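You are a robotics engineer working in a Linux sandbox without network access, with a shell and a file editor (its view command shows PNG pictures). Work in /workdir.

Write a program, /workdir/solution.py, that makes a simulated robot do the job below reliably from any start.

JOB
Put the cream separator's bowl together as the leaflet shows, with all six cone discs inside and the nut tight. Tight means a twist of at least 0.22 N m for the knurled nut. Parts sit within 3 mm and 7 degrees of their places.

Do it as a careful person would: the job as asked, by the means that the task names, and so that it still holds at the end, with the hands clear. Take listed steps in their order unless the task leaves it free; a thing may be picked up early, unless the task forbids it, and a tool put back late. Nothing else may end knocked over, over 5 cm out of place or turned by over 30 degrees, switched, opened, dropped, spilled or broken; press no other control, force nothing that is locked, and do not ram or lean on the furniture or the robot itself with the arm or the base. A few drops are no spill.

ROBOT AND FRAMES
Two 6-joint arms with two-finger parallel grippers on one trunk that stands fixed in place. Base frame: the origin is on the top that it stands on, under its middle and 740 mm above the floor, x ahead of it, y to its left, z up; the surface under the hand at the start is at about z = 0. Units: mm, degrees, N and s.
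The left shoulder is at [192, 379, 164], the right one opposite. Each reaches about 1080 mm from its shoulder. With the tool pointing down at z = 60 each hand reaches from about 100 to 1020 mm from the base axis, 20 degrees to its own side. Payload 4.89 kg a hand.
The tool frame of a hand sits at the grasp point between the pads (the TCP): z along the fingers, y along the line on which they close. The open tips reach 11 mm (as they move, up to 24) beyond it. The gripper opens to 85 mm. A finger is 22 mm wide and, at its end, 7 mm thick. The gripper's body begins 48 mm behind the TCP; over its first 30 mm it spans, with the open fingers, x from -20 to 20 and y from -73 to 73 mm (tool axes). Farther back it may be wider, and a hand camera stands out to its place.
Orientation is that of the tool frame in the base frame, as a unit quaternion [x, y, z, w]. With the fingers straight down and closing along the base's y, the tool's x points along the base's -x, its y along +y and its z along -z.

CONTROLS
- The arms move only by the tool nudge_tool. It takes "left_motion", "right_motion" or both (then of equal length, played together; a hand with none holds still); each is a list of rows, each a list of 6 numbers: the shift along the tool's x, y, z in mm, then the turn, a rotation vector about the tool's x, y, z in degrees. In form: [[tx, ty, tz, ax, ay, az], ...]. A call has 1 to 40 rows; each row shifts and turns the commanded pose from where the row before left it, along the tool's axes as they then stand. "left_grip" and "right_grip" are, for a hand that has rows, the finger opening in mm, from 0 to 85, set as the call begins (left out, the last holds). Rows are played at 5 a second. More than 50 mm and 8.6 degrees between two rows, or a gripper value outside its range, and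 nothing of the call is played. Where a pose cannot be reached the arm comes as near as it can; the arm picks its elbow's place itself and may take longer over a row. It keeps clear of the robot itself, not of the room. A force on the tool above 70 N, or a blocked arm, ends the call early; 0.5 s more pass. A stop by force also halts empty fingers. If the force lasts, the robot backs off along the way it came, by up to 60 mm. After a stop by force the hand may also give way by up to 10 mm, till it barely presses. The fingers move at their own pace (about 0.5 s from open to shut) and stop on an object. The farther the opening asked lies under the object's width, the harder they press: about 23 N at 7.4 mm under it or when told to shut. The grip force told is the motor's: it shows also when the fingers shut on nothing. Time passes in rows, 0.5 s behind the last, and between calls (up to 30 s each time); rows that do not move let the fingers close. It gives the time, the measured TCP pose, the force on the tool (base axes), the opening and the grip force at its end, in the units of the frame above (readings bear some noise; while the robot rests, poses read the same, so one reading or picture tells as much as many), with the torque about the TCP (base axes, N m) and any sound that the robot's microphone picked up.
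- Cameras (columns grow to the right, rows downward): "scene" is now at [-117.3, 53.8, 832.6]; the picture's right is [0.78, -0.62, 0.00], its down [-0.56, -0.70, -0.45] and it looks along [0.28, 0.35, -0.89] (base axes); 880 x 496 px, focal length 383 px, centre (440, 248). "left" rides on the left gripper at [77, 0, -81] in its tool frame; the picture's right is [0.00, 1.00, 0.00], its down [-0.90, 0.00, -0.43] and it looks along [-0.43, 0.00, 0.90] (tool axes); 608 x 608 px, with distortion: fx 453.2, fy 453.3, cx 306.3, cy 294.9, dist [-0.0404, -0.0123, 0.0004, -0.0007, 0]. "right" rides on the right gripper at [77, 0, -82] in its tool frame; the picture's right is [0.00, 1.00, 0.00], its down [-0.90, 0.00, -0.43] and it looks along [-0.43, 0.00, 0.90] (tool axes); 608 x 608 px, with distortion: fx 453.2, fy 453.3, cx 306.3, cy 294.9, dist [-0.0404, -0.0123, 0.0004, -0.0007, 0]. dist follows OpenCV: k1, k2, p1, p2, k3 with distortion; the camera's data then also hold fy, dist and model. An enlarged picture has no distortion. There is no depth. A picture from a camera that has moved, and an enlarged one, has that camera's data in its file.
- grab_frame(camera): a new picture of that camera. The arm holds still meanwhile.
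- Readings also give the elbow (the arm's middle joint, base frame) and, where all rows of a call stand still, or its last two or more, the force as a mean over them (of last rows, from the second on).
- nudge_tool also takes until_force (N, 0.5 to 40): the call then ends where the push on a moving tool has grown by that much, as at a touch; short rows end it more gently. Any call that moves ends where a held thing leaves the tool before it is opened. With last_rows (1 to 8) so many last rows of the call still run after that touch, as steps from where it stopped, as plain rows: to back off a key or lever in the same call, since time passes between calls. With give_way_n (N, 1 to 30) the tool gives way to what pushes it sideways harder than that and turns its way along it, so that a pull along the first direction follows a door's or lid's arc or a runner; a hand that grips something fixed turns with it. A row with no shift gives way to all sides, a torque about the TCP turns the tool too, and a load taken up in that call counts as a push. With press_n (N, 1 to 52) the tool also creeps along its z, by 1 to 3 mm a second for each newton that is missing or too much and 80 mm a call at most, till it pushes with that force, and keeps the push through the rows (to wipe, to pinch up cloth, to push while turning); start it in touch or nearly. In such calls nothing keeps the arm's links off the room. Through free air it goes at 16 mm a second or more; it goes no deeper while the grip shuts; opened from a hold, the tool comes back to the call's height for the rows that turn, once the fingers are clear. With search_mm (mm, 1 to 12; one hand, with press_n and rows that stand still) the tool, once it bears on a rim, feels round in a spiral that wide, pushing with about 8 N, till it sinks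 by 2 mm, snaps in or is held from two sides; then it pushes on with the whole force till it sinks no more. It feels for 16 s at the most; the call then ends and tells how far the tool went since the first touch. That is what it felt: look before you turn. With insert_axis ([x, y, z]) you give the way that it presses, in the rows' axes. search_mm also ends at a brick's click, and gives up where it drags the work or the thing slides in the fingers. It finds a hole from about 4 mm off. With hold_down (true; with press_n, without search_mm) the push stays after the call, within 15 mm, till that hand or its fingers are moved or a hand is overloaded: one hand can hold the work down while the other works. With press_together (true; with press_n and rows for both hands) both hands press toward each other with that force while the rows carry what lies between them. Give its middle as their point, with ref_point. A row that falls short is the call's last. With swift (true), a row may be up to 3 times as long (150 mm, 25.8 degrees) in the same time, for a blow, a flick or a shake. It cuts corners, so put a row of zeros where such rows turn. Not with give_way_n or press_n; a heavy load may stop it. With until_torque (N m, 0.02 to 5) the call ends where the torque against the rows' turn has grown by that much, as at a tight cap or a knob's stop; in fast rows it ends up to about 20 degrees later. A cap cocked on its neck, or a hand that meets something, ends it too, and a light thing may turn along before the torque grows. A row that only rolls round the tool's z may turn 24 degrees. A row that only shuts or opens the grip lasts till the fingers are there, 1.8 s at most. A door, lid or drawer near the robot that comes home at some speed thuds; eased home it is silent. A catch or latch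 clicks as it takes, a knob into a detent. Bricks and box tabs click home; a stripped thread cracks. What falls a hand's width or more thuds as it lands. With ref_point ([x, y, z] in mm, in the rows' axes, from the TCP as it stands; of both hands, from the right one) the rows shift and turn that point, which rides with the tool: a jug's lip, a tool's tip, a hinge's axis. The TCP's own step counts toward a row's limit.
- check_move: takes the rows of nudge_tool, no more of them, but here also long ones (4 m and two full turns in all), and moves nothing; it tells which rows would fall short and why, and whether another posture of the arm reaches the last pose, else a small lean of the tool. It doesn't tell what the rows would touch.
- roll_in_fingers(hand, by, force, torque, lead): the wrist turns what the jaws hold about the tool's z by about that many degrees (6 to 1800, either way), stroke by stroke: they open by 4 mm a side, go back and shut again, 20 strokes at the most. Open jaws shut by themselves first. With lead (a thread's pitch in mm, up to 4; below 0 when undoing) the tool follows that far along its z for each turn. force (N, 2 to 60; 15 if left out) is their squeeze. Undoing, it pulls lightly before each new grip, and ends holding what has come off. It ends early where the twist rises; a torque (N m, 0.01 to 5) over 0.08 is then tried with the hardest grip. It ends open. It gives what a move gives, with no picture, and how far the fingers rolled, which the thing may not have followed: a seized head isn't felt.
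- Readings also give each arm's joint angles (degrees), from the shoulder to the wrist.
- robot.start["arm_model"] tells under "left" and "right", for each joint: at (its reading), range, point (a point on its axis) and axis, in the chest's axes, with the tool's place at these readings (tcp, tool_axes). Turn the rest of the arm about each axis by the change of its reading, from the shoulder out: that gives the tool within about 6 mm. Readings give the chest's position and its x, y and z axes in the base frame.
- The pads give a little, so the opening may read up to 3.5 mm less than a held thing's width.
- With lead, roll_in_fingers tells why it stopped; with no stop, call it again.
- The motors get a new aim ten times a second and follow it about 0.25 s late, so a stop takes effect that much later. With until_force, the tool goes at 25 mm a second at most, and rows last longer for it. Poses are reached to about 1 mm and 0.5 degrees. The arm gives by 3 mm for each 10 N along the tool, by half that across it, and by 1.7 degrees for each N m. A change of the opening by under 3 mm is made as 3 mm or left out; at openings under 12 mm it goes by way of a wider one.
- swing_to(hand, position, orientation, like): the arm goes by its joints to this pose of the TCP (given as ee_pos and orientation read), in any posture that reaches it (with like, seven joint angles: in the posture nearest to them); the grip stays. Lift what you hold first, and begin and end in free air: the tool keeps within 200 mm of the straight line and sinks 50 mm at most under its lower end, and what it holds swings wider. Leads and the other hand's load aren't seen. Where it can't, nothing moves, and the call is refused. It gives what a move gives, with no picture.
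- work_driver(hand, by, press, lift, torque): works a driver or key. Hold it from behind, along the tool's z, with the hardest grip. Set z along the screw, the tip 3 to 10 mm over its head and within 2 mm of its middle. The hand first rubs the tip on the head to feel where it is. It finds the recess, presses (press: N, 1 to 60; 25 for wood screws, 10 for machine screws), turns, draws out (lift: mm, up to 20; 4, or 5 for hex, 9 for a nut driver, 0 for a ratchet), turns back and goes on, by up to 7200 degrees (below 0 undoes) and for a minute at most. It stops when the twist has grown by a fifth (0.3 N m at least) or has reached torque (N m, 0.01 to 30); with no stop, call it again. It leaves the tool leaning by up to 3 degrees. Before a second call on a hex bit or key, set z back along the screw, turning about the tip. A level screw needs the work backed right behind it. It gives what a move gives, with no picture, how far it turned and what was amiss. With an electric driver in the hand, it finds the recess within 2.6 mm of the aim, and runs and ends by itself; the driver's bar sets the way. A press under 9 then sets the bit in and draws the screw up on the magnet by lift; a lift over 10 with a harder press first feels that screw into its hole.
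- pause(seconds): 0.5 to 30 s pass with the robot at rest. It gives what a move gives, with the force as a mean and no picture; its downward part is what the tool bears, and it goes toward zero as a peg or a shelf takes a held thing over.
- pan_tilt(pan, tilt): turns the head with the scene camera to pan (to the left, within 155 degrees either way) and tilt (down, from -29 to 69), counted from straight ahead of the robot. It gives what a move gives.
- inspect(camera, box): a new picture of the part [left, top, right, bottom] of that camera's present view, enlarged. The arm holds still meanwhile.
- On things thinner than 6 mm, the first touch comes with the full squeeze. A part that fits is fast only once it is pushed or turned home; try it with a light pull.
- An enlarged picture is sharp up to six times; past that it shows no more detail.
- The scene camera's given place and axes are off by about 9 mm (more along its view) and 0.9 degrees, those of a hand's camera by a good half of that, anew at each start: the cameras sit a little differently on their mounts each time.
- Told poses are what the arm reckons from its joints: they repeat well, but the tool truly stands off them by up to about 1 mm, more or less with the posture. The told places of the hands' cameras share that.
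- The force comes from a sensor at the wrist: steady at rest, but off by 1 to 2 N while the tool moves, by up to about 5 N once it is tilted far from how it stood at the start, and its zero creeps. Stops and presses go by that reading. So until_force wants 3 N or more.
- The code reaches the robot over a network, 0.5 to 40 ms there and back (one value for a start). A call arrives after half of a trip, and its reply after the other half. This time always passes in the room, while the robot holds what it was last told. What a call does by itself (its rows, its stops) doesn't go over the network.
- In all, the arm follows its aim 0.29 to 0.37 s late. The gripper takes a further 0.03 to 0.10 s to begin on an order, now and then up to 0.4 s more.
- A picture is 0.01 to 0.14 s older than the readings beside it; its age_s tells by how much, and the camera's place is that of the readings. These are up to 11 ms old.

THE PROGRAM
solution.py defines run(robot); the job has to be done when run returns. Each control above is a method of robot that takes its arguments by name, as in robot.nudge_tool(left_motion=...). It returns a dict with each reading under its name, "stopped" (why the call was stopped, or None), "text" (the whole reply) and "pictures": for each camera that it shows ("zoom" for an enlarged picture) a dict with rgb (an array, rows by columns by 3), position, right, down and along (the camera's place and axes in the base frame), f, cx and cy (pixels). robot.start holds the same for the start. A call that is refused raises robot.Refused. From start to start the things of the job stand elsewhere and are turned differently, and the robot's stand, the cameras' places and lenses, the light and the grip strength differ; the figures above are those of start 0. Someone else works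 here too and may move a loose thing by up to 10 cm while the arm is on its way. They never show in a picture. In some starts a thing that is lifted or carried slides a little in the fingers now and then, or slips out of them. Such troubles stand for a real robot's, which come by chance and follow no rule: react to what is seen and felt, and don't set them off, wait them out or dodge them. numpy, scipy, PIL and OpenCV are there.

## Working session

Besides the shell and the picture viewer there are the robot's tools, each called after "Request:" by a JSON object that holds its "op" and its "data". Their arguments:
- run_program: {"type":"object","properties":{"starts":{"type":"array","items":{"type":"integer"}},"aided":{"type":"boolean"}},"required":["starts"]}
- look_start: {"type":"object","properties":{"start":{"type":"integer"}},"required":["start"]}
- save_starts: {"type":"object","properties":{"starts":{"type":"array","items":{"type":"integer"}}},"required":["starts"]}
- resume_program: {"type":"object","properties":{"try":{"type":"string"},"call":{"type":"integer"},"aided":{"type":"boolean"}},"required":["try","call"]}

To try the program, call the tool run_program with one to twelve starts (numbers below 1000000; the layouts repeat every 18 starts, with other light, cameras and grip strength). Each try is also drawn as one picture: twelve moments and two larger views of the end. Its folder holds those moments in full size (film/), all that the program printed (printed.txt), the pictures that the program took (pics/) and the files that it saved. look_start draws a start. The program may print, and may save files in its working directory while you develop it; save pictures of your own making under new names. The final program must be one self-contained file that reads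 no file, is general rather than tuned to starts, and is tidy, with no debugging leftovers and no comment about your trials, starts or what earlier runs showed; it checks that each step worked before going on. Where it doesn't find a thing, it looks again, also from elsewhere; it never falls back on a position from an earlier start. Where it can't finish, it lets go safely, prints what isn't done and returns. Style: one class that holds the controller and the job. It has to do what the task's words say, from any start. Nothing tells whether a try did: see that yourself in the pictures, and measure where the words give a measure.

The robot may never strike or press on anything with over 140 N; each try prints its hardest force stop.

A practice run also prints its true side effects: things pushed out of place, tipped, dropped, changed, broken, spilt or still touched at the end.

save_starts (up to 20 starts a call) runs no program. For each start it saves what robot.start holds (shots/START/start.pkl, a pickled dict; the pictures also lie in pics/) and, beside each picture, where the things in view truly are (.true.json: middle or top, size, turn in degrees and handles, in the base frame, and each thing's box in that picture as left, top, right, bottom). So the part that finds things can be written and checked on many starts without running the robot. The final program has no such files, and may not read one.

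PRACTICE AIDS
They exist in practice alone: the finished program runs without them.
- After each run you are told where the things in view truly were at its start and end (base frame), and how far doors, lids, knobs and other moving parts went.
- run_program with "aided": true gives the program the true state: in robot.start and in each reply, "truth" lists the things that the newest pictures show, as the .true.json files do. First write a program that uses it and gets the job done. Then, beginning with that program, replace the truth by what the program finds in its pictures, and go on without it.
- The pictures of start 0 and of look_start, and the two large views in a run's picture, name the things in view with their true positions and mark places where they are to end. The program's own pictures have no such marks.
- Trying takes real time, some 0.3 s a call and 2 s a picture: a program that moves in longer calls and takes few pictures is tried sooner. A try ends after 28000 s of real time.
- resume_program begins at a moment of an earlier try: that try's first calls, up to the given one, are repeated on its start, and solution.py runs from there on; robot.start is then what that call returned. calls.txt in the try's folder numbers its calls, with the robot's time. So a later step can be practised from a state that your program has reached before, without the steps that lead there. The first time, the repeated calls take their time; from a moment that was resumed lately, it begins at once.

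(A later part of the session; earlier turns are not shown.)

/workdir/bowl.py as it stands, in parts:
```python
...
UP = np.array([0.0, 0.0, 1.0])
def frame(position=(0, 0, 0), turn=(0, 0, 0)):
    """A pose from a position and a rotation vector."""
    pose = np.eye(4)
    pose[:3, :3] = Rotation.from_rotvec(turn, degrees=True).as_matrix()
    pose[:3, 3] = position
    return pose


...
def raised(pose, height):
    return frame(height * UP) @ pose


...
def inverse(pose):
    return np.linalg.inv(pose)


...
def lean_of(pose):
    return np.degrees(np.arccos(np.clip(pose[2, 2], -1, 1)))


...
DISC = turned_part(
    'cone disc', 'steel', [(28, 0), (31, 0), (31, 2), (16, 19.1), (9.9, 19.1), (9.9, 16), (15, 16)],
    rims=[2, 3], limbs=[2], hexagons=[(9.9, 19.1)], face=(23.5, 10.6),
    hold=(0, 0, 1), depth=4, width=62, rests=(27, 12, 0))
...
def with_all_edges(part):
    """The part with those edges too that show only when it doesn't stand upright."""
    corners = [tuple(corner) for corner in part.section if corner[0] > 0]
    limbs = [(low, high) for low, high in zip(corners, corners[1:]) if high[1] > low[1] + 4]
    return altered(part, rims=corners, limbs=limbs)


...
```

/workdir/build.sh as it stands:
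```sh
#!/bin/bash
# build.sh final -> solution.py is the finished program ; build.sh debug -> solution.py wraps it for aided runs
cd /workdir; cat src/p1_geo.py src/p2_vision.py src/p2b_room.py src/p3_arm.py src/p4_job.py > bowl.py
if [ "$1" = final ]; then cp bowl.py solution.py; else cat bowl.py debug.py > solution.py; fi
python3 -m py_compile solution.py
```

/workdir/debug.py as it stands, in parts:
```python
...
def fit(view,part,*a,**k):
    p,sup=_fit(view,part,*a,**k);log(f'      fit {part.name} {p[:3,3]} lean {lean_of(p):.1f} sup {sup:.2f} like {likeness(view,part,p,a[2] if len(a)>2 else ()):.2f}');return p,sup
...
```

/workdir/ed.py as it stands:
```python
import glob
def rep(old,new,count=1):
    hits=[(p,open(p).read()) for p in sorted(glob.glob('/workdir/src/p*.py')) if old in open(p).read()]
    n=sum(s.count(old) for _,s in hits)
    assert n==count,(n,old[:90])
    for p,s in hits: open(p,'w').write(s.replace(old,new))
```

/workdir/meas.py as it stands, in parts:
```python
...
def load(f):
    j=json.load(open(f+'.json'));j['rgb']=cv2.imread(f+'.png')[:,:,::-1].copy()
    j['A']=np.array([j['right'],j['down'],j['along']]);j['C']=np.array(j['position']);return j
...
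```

View /workdir/tmp.png

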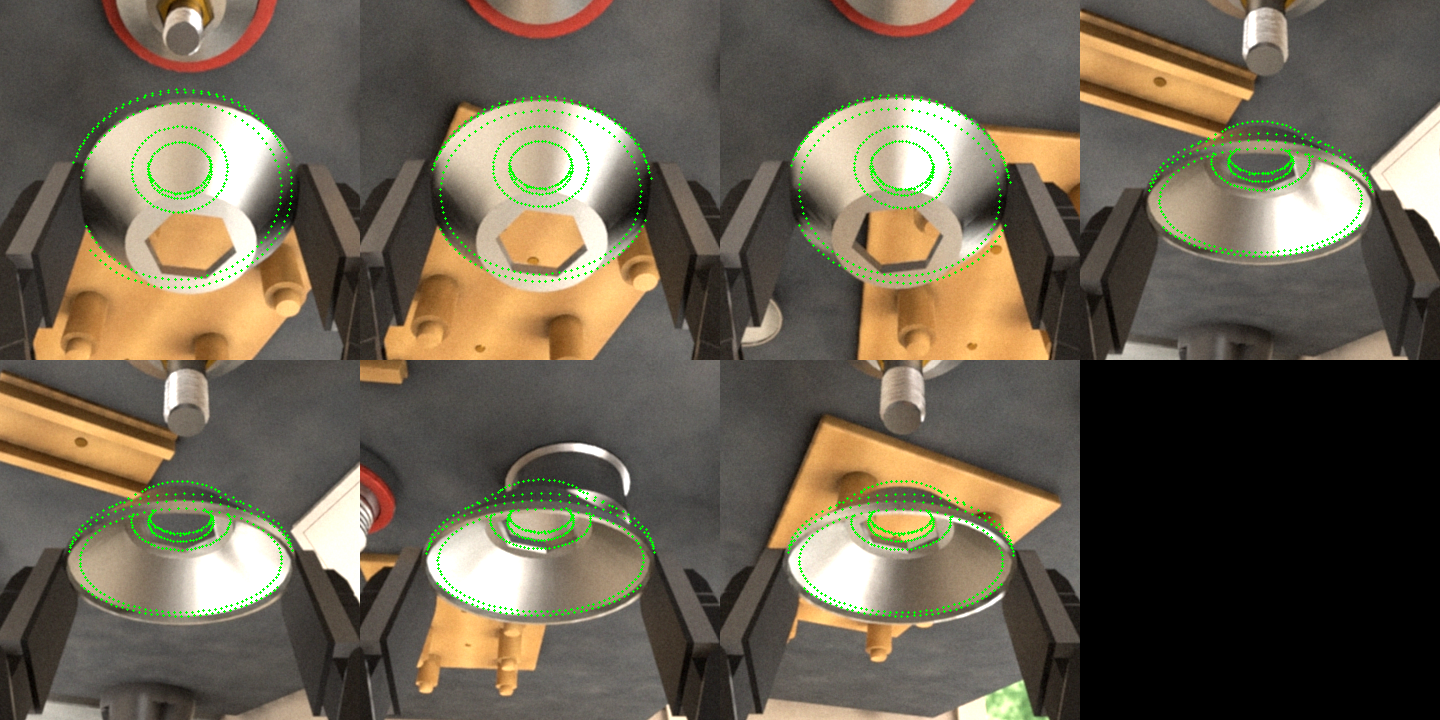

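```bash
cd /workdir && cat > /tmp/e7.py <<'EOF'
import sys;sys.path.insert(0,'/workdir')
from ed import rep
rep('''        """Corrects the load's pose in the fingers. A disc may turn out to be held upside down."""
        part, near, wide = self.load.part, (3, 3, 3, 7, 7), (9, 9, 9, 22, 22)
        trials = [(self.load.pose, near), (self.load.pose, wide)]
        trials += [(self.load.pose @ frame(2 * UP, (180, 0, 0)), wide)] * (part is DISC)
        for held, spread in trials:
            shape = with_all_edges(part) if lean_of(view.tool @ held) > 60 or lean_of(held) < 80 else part
            pose, support = fit(view, shape, view.tool @ held, spread, pivot=inverse(held)[:3, 3])
''','''        part, guess = self.load.part, view.tool @ self.load.pose
        shape = with_all_edges(part) if lean_of(guess) > 60 or lean_of(self.load.pose) < 80 else part
        for spread in ((3, 3, 3, 7, 7), (9, 9, 9, 22, 22)):
            pose, support = fit(view, shape, guess, spread, pivot=inverse(self.load.pose)[:3, 3])
''')
rep('''raised(way[-1], -4)) > 12:''','''raised(way[-1], -4)) > 12 + 6 * self.load.troubles:''')
EOF
python3 /tmp/e7.py && ./build.sh debug
```

```text
(no output)
```

Request:
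{"op": "resume_program", "data": {"try": "044_start441", "call": 111, "aided": true}}

```text
start 441: the program ran to its end; ended at 659 s after 162 calls; force stops 0; side effects: none; picture: runs/047_start441/film.png
truly, at the start (base frame, mm): separator bowl base middle [341.0, 196.0, 52.0], turned -112.0 degrees; cone disc middle [345.0, 382.0, 36.0], turned -135.0 degrees; cone disc middle [413.0, 450.0, 36.0], turned -124.0 degrees; cone disc middle [481.0, 518.0, 36.0], turned -113.0 degrees; cone disc middle [413.0, 314.0, 36.0], turned -102.0 degrees; cone disc middle [481.0, 382.0, 36.0], turned -91.0 degrees; cone disc middle [549.0, 450.0, 36.0], turned -80.0 degrees; disc carrier middle [114.0, 157.0, 25.0], turned -35.0 degrees; top disc middle [15.0, 216.0, 17.0], turned 37.0 degrees; sealing ring middle [247.0, 120.0, 17.0], turned -135.0 degrees; bowl hood middle [223.0, 301.0, 36.0], turned -151.0 degrees; knurled nut middle [101.0, 49.0, 8.0], turned -157.0 degrees; leaflet middle [562.0, 82.0, 133.0], turned -131.0 degrees
truly, at the end (base frame, mm): separator bowl base middle [341.0, 196.0, 52.0], turned -112.0 degrees; cone disc middle [341.0, 196.0, 43.0], turned -122.0 degrees; cone disc middle [341.0, 196.0, 47.0], turned -61.0 degrees; cone disc middle [341.0, 197.0, 51.0], turned 179.0 degrees; cone disc middle [340.0, 196.0, 35.0], turned 1.0 degrees; cone disc middle [341.0, 196.0, 39.0], turned -62.0 degrees; cone disc middle [341.0, 196.0, 55.0], turned 59.0 degrees; disc carrier middle [341.0, 196.0, 49.0], turned -60.0 degrees; top disc middle [15.0, 216.0, 17.0], turned 37.0 degrees; sealing ring middle [341.0, 197.0, 17.0], turned -106.0 degrees; bowl hood middle [223.0, 301.0, 36.0], turned -151.0 degrees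; knurled nut middle [101.0, 49.0, 8.0], turned -157.0 degrees; leaflet middle [562.0, 82.0, 133.0], turned -131.0 degrees
Traceback (most recent call last):
  File "solution.py", line 2051, in run
    try: d.run()
         ~~~~~^^
  File "solution.py", line 1945, in run
    self.do_step(*STEPS[self.done])
    ~~~~~~~~~~~~^^^^^^^^^^^^^^^^^^^
  File "solution.py", line 2032, in _do
    if s.done>=s.STOP: raise KeyError('stop')
                       ^^^^^^^^^^^^^^^^^^^^^^
KeyError: 'stop'

calls 162 pics 49 sim 659.0 real 561 cpu 108 mem 274
```

```bash
cd /workdir && grep -v "^      \|^PLAN" runs/047_start441/log.txt | awk '/STEP 8/{f=1} f' | grep -v "^  #" | cut -c1-170; grep "TOUCH\|heard" runs/047_start441/log.txt | cut -c1-220 | tail -5
```

```text
STEP 8 cone disc call 65
TAKE left cone disc [548.3 286.4  27. ]
STUDY cone disc [583.4 310.4  19.1] no truth
PUTDOWN left cone disc tilt -135
TAKE left cone disc [160.  220.2  18.8]
STUDY cone disc [159.9 220.5  19.1] lean 180.0 yaw -80.2 | err [-0.1  0.5 -0.4] tilt 180 dyaw 2.8
PUTDOWN left cone disc tilt 135
LOAD moved [-3.5 -2.   2.5] [ -0.8   1.4 -27. ] cone disc [159.1 216.3 150.6] lean 58.4 yaw -145.3 | err [-0.8  4.4 -2.4] tilt 60 dyaw 22.7
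TAKE right cone disc [157.9 212.1   0. ]
CALIBRATE right
LOCATE top disc [ 15.9 217.3   0. ] no truth
LOCATE top disc [ 14.3 214.3   0. ] no truth
LOCATE top disc [ 14.9 215.3  -0. ] no truth
LOCATE top disc [ 15.5 216.9  -0. ] no truth
LOCATE top disc [ 16.2 215.9   0. ] no truth
LOCATE top disc [ 14.8 217.5   0. ] no truth
LOCATE top disc [ 13.7 217.4  -0. ] no truth
   solve err 0.41 [ 14.5 216.2  -0. ]
   solve err 0.39 [ 14.4 216.2  -0. ]
   solve err 0.39 [ 14.4 216.2  -0. ]
MOUNT [ 3.9  1.4 -2.2] [0.31, -0.49, -0.28]
STUDY cone disc [158.4 259.8  19.1] no truth
PUTDOWN right cone disc tilt -150
TAKE right cone disc [119.9 220.3  19. ]
STUDY cone disc [120.  218.9  19.1] no truth
PUTDOWN right cone disc tilt 135
LOAD moved [-0.5 -1.5 -0.8] [-0.4 -0.2  6. ] cone disc [129.2 183.4 153.3] lean 60.0 yaw 146.8 | err [1.4 0.5 1.1] tilt 59 dyaw -24.2
LOAD moved [4.1 2.9 2.1] [ 1.1 -2.   9. ] cone disc [142.7 162.  149.6] lean 57.5 yaw 173.6 | err [-2.  -1.5 -2.2] tilt 59 dyaw -11.4
LOAD moved [-0.2  0.  -0. ] [  0.  -0. -21.] cone disc [108.  163.2 152.3] lean 60.2 yaw 140.9 | err [-2.5 -1.3 -1.9] tilt 62 dyaw 24.9
TAKE right cone disc [107.  163.6   0. ]
STUDY cone disc [137.1 179.8   0. ] lean 0.0 yaw -0.3 | err [ 0.1  0.8 -0.4] tilt 0 dyaw 2.7
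LOCATE cone disc [136.7 179.3   0. ] lean 0.0 yaw -3.9 | err [-0.3  0.3 -0.4] tilt 0 dyaw -0.9
LOAD moved [-0.5  0.   1.2] [ 0.1 -0.1  0.2] cone disc [369.6 147.5 127.4] lean 0.2 yaw -59.7 | err [0.5 0.5 0.9] tilt 0 dyaw 0.3
BOWL base [341.  196.6   0. ] lean 0.0 yaw -1.4 | err [-0.   0.6 -0.5] tilt 0 
   carrier dyaw -1.4
BOWL base [340.6 196.    0. ] lean 0.0 yaw -1.4 | err [-0.4 -0.  -0.5] tilt 0 
   carrier dyaw -1.4
SEAT True want 45.0 cone disc [340.6 196.   46.8] lean 0.0 yaw -0.9 | err [-0.4 -0.   1.4] tilt 0 dyaw 0.1
ONBOWL [('separator', 0.0, 0), ('cone disc', 33.0, 0), ('cone disc', 37.0, 0), ('cone disc', 41.0, 0), ('cone disc', 26.0, 0), ('cone disc', 29.0, 0), ('cone disc', 45.0,
Traceback (most recent call last):
  File "solution.py", line 2051, in run
    try: d.run()
  File "solution.py", line 1945, in run
    self.do_step(*STEPS[self.done])
    ~~~~~~~~~~~~^^^^^^^^^^^^^^^^^^^
  File "solution.py", line 2032, in _do
    if s.done>=s.STOP: raise KeyError('stop')
KeyError: 'stop'
  #77 t436.1 (8) l rows3 {'until_force': 5} [161.5, 214.8, 28.8] [ 47.  10. 134. 101. 106. -16.] F [-0.3, -0.3, 0.3] Tz -0.03 w 61.6 38.8 row 3 (left hand): TOUCH 
  #122 t562.4 (8) r rows3 {'until_force': 5} [120.8, 216.5, 30.0] [ 64.  30. 118. 169.  69. 138.] F [-0.6, 1.3, 1.3] Tz -0.02 w 61.6 37.4 row 3 (right hand): TOUCH 
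```

Request:
{"op": "run_program", "data": {"starts": [452,457,462,465], "aided": true}}

```text
start 452: the program ran to its end; ended at 1127 s after 379 calls; force stops 0; side effects: none; picture: runs/048_start452/film.png
truly, at the start (base frame, mm): separator bowl base middle [108.0, 95.0, 52.0], turned 65.0 degrees; cone disc middle [224.0, 164.0, 36.0], turned -90.0 degrees; cone disc middle [224.0, 260.0, 36.0], turned -79.0 degrees; cone disc middle [320.0, 164.0, 36.0], turned -57.0 degrees; cone disc middle [320.0, 260.0, 36.0], turned -46.0 degrees; cone disc middle [320.0, 356.0, 36.0], turned -35.0 degrees; disc carrier middle [343.0, 71.0, 25.0], turned 173.0 degrees; top disc middle [169.0, -68.0, 17.0], turned 176.0 degrees; sealing ring middle [340.0, -90.0, 17.0], turned -90.0 degrees; bowl hood middle [323.0, -244.0, 36.0], turned -3.0 degrees; knurled nut middle [226.0, 63.0, 8.0], turned -47.0 degrees; leaflet middle [588.0, 76.0, 133.0], turned -77.0 degrees
truly, at the end (base frame, mm): separator bowl base middle [108.0, 95.0, 52.0], turned 65.0 degrees; cone disc middle [109.0, 95.0, 55.0], turned -46.0 degrees; cone disc middle [109.0, 95.0, 39.0], turned -105.0 degrees; cone disc middle [109.0, 95.0, 47.0], turned -105.0 degrees; cone disc middle [109.0, 95.0, 35.0], turned -46.0 degrees; cone disc middle [109.0, 95.0, 51.0], turned 14.0 degrees; cone disc middle [109.0, 95.0, 43.0], turned 13.0 degrees; disc carrier middle [109.0, 95.0, 49.0], turned -106.0 degrees; top disc middle [169.0, -68.0, 17.0], turned 176.0 degrees; sealing ring middle [109.0, 95.0, 17.0], turned -50.0 degrees; bowl hood middle [323.0, -244.0, 36.0], turned -3.0 degrees; knurled nut middle [226.0, 63.0, 8.0], turned -47.0 degrees
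[call 85] Step 3: the cone disc slipped out of the fingers.
[call 144] Step 5: the cone disc slipped out of the fingers.
[call 197] Step 7: the cone disc slipped out of the fingers.
[call 226] Step 7: the cone disc slipped out of the fingers.
[call 232] Step 7: no clear way for the left hand.
[call 298] Step 8: the cone disc slipped out of the fingers.
[call 304] Step 8: no clear way for the left hand.
[call 340] Step 8: the cone disc is no longer where it was seen.
Traceback (most recent call last):
  File "solution.py", line 2051, in run
    try: d.run()
         ~~~~~^^
  File "solution.py", line 1945, in run
    self.do_step(*STEPS[self.done])
    ~~~~~~~~~~~~^^^^^^^^^^^^^^^^^^^
  File "solution.py", line 2032, in _do
    if s.done>=s.STOP: raise KeyError('stop')
                       ^^^^^^^^^^^^^^^^^^^^^^
KeyError: 'stop'

calls 379 pics 104 sim 1127.5 real 1637 cpu 392 mem 278

start 457: the program ran to its end; ended at 1213 s after 263 calls; force stops 0; side effects: none; picture: runs/048_start457/film.png
truly, at the start (base frame, mm): separator bowl base middle [282.0, 254.0, 52.0], turned -28.0 degrees; cone disc middle [345.0, 382.0, 36.0], turned -135.0 degrees; cone disc middle [413.0, 450.0, 36.0], turned -124.0 degrees; cone disc middle [481.0, 518.0, 36.0], turned -113.0 degrees; cone disc middle [413.0, 314.0, 36.0], turned -102.0 degrees; cone disc middle [481.0, 382.0, 36.0], turned -91.0 degrees; cone disc middle [549.0, 450.0, 36.0], turned -80.0 degrees; disc carrier middle [161.0, 336.0, 25.0], turned -70.0 degrees; top disc middle [115.0, 169.0, 17.0], turned -116.0 degrees; sealing ring middle [247.0, 120.0, 17.0], turned -135.0 degrees; bowl hood middle [135.0, 9.0, 36.0], turned -162.0 degrees; knurled nut middle [20.0, 88.0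, 8.0], turned -148.0 degrees; leaflet middle [504.0, 37.0, 133.0], turned -124.0 degrees
truly, at the end (base frame, mm): separator bowl base middle [282.0, 254.0, 52.0], turned -28.0 degrees; cone disc middle [281.0, 255.0, 35.0], turned -60.0 degrees; cone disc middle [200.0, 320.0, 10.0], turned -86.0 degrees; cone disc middle [281.0, 255.0, 47.0], turned -60.0 degrees; cone disc middle [176.0, -179.0, 10.0], turned 136.0 degrees; cone disc middle [282.0, 255.0, 39.0], turned 0.0 degrees; cone disc middle [281.0, 255.0, 43.0], turned 59.0 degrees; disc carrier middle [282.0, 255.0, 49.0], turned -60.0 degrees; top disc middle [115.0, 169.0, 17.0], turned -116.0 degrees; sealing ring middle [282.0, 253.0, 17.0], turned 159.0 degrees; bowl hood middle [135.0, 9.0, 36.0], turned -162.0 degrees; knurled nut middle [20.0, 88.0, 8.0], turned -148.0 degrees; leaflet middle [504.0, 37.0, 133.0], turned -124.0 degrees
[call 74] Step 3: the cone disc slipped out of the fingers.
[call 143] Step 5: the cone disc slipped out of the fingers.
[call 161] Step 5: no clear way for the left hand.
[call 227] Step 7: the cone disc slipped out of the fingers.
[call 240] Step 7: the fingers shut on 52 mm, not on the cone disc.
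[call 243] Step 7: no clear way for the left hand.
[call 245] Step 7: no clear way for the left hand.
[call 247] Step 7: no clear way for the left hand.
[call 249] Step 7: no clear way for the left hand.
[call 251] Step 7: no clear way for the left hand.
[call 253] Step 7: no clear way for the left hand.
[call 255] Step 7: no clear way for the left hand.
[call 257] Step 7: no clear way for the left hand.
[call 259] Step 7: no clear way for the left hand.
[call 261] Step 7: no clear way for the left hand.
Not done: cone disc, cone disc, top disc, hood, nut
calls 263 pics 70 sim 1213.1 real 1969 cpu 750 mem 271

start 462: the program ran to its end; ended at 906 s after 298 calls; force stops 0; side effects: none; picture: runs/048_start462/film.png
truly, at the start (base frame, mm): separator bowl base middle [290.0, 284.0, 52.0], turned -131.0 degrees; cone disc middle [345.0, 382.0, 36.0], turned -135.0 degrees; cone disc middle [413.0, 450.0, 36.0], turned -124.0 degrees; cone disc middle [481.0, 518.0, 36.0], turned -113.0 degrees; cone disc middle [413.0, 314.0, 36.0], turned -102.0 degrees; cone disc middle [481.0, 382.0, 36.0], turned -91.0 degrees; cone disc middle [549.0, 450.0, 36.0], turned -80.0 degrees; disc carrier middle [141.0, 253.0, 25.0], turned -73.0 degrees; top disc middle [349.0, 175.0, 17.0], turned -154.0 degrees; sealing ring middle [247.0, 120.0, 17.0], turned -135.0 degrees; bowl hood middle [161.0, -13.0, 36.0], turned 92.0 degrees; leaflet middle [506.0, 54.0, 133.0], turned -139.0 degrees
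truly, at the end (base frame, mm): separator bowl base middle [290.0, 284.0, 52.0], turned -131.0 degrees; cone disc middle [290.0, 283.0, 35.0], turned 180.0 degrees; cone disc middle [290.0, 283.0, 55.0], turned 0.0 degrees; cone disc middle [290.0, 283.0, 47.0], turned 120.0 degrees; cone disc middle [290.0, 283.0, 51.0], turned 125.0 degrees; cone disc middle [290.0, 283.0, 39.0], turned 180.0 degrees; cone disc middle [290.0, 283.0, 43.0], turned -180.0 degrees; disc carrier middle [290.0, 283.0, 49.0], turned -60.0 degrees; top disc middle [349.0, 175.0, 17.0], turned -154.0 degrees; sealing ring middle [291.0, 284.0, 17.0], turned 15.0 degrees; bowl hood middle [161.0, -13.0, 36.0], turned 92.0 degrees; knurled nut middle [211.0, 327.0, 8.0], turned -129.0 degrees; leaflet middle [506.0, 54.0, 133.0], turned -139.0 degrees
[call 88] Step 3: the cone disc slipped out of the fingers.
[call 124] Step 4: the cone disc slipped out of the fingers.
[call 164] Step 5: the cone disc slipped out of the fingers.
[call 226] Step 7: the cone disc slipped out of the fingers.
[call 239] Step 7: the cone disc slipped out of the fingers.
[call 256] Step 7: the cone disc slipped out of the fingers.
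[call 271] Step 8: the cone disc slipped out of the fingers.
Traceback (most recent call last):
  File "solution.py", line 2051, in run
    try: d.run()
         ~~~~~^^
  File "solution.py", line 1945, in run
    self.do_step(*STEPS[self.done])
    ~~~~~~~~~~~~^^^^^^^^^^^^^^^^^^^
  File "solution.py", line 2032, in _do
    if s.done>=s.STOP: raise KeyError('stop')
                       ^^^^^^^^^^^^^^^^^^^^^^
KeyError: 'stop'

calls 298 pics 91 sim 906.2 real 1393 cpu 363 mem 271

start 465: the program ran to its end; ended at 1553 s after 515 calls; force stops 0; side effects: none; picture: runs/048_start465/film.png
truly, at the start (base frame, mm): separator bowl base middle [324.0, 227.0, 52.0], turned 154.0 degrees; cone disc middle [345.0, 382.0, 36.0], turned -135.0 degrees; cone disc middle [413.0, 450.0, 36.0], turned -124.0 degrees; cone disc middle [481.0, 518.0, 36.0], turned -113.0 degrees; cone disc middle [413.0, 314.0, 36.0], turned -102.0 degrees; cone disc middle [481.0, 382.0, 36.0], turned -91.0 degrees; cone disc middle [549.0, 450.0, 36.0], turned -80.0 degrees; disc carrier middle [466.0, 212.0, 25.0], turned -155.0 degrees; top disc middle [264.0, -12.0, 17.0], turned -166.0 degrees; sealing ring middle [247.0, 120.0, 17.0], turned -135.0 degrees; bowl hood middle [193.0, 296.0, 36.0], turned -179.0 degrees; knurled nut middle [122.0, 234.0, 8.0], turned -46.0 degrees; leaflet middle [579.0, 106.0, 133.0], turned -136.0 degrees
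truly, at the end (base frame, mm): separator bowl base middle [324.0, 227.0, 52.0], turned 154.0 degrees; cone disc middle [324.0, 227.0, 39.0], turned -105.0 degrees; cone disc middle [324.0, 227.0, 43.0], turned 15.0 degrees; cone disc middle [324.0, 227.0, 47.0], turned 135.0 degrees; cone disc middle [324.0, 227.0, 51.0], turned -43.0 degrees; cone disc middle [324.0, 227.0, 35.0], turned -46.0 degrees; cone disc middle [324.0, 227.0, 55.0], turned -165.0 degrees; disc carrier middle [324.0, 227.0, 49.0], turned 135.0 degrees; top disc middle [264.0, -12.0, 17.0], turned -166.0 degrees; sealing ring middle [324.0, 226.0, 17.0], turned -172.0 degrees; bowl hood middle [193.0, 296.0, 36.0], turned -179.0 degrees; knurled nut middle [122.0, 234.0, 8.0], turned -46.0 degrees; leaflet middle [579.0, 106.0, 133.0], turned -136.0 degrees
[call 52] Step 2: the right hand fell short.
[call 77] Step 2: the fingers shut on 0 mm, not on the disc carrier.
[call 83] Step 2: the disc carrier is no longer where it was seen.
[call 116] Step 3: the cone disc slipped out of the fingers.
[call 181] Step 5: the cone disc slipped out of the fingers.
[call 246] Step 7: the cone disc is no longer where it was seen.
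[call 277] Step 7: the cone disc slipped out of the fingers.
[call 313] Step 7: the cone disc slipped out of the fingers.
[call 332] Step 7: the right hand was stopped in row 17 (right hand): the arm was blocked (arm near the robot's body); the commanded pose is now the measured one.
[call 359] Step 7: the cone disc slipped out of the fingers.
[call 393] Step 7: the cone disc stuck 12 mm above its place.
[call 398] Step 7: the cone disc stuck 12 mm above its place.
[call 429] Step 7: the cone disc does not lie in its seat.
[call 450] Step 7: the cone disc does not lie in its seat.
[call 472] Step 7: the cone disc does not lie in its seat.
[call 492] Step 7: the cone disc does not lie in its seat.
[call 513] Step 7: the cone disc does not lie in its seat.
Not done: cone disc, cone disc, top disc, hood, nut
calls 515 pics 140 sim 1553.0 real 2290 cpu 495 mem 274
```

```bash
cd /workdir && ls && ls runs | tail -12 && wc -l src/*.py && cat build.sh
```

```text
__pycache__
allfake.sh
an_c.py
an_d.py
an_p.py
an_s.py
bowl.py
build.sh
c0.txt
c1.txt
calib.pkl
d0.txt
d1.txt
debug.py
dev.py
e1.py
e2.py
e3.py
e4.py
ed.py
exp.py
exp2.py
exp3.py
fake.py
fs_a.txt
fs_b.txt
fsum.sh
geo.py
k0.txt
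k0_old.txt
k1.txt
k1_old.txt
kin.py
last.py
layouts.pkl
lib.py
lib2.py
lst.py
meas.py
mklayouts.py
mont.py
off.py
old
p0.txt
p1.txt
pics
res.pkl
runs
s0.txt
s0n.txt
s1.txt
s1n.txt
sh.py
shots
sides.png
solution.py
src
start0
stats.py
surv.py
survey_runs.txt
sv1.txt
sv1b.txt
sv2.txt
sv2b.txt
t2.py
t436.py
t441.py
t_bs.py
t_cal.py
t_cal2.py
t_col.py
t_depth.py
t_det.py
t_fp.py
t_fs.py
t_hood.py
t_ml.py
t_nut.py
t_peg.py
t_search.py
t_seat406.py
t_seats.py
t_sides.py
t_study.py
tmp.png
tmp2.png
unaided.py
views.pkl
vis.py
044_start440
044_start441
044_start442
044_start445
044_start446
044_start449
046_start441
047_start441
048_start452
048_start457
048_start462
048_start465
    86 src/p1_geo.py
   512 src/p2_vision.py
    75 src/p2b_room.py
   229 src/p3_arm.py
  1055 src/p4_job.py
  1957 total
#!/bin/bash
# build.sh final -> solution.py is the finished program ; build.sh debug -> solution.py wraps it for aided runs
cd /workdir; cat src/p1_geo.py src/p2_vision.py src/p2b_room.py src/p3_arm.py src/p4_job.py > bowl.py
if [ "$1" = final ]; then cp bowl.py solution.py; else cat bowl.py debug.py > solution.py; fi
python3 -m py_compile solution.py
```

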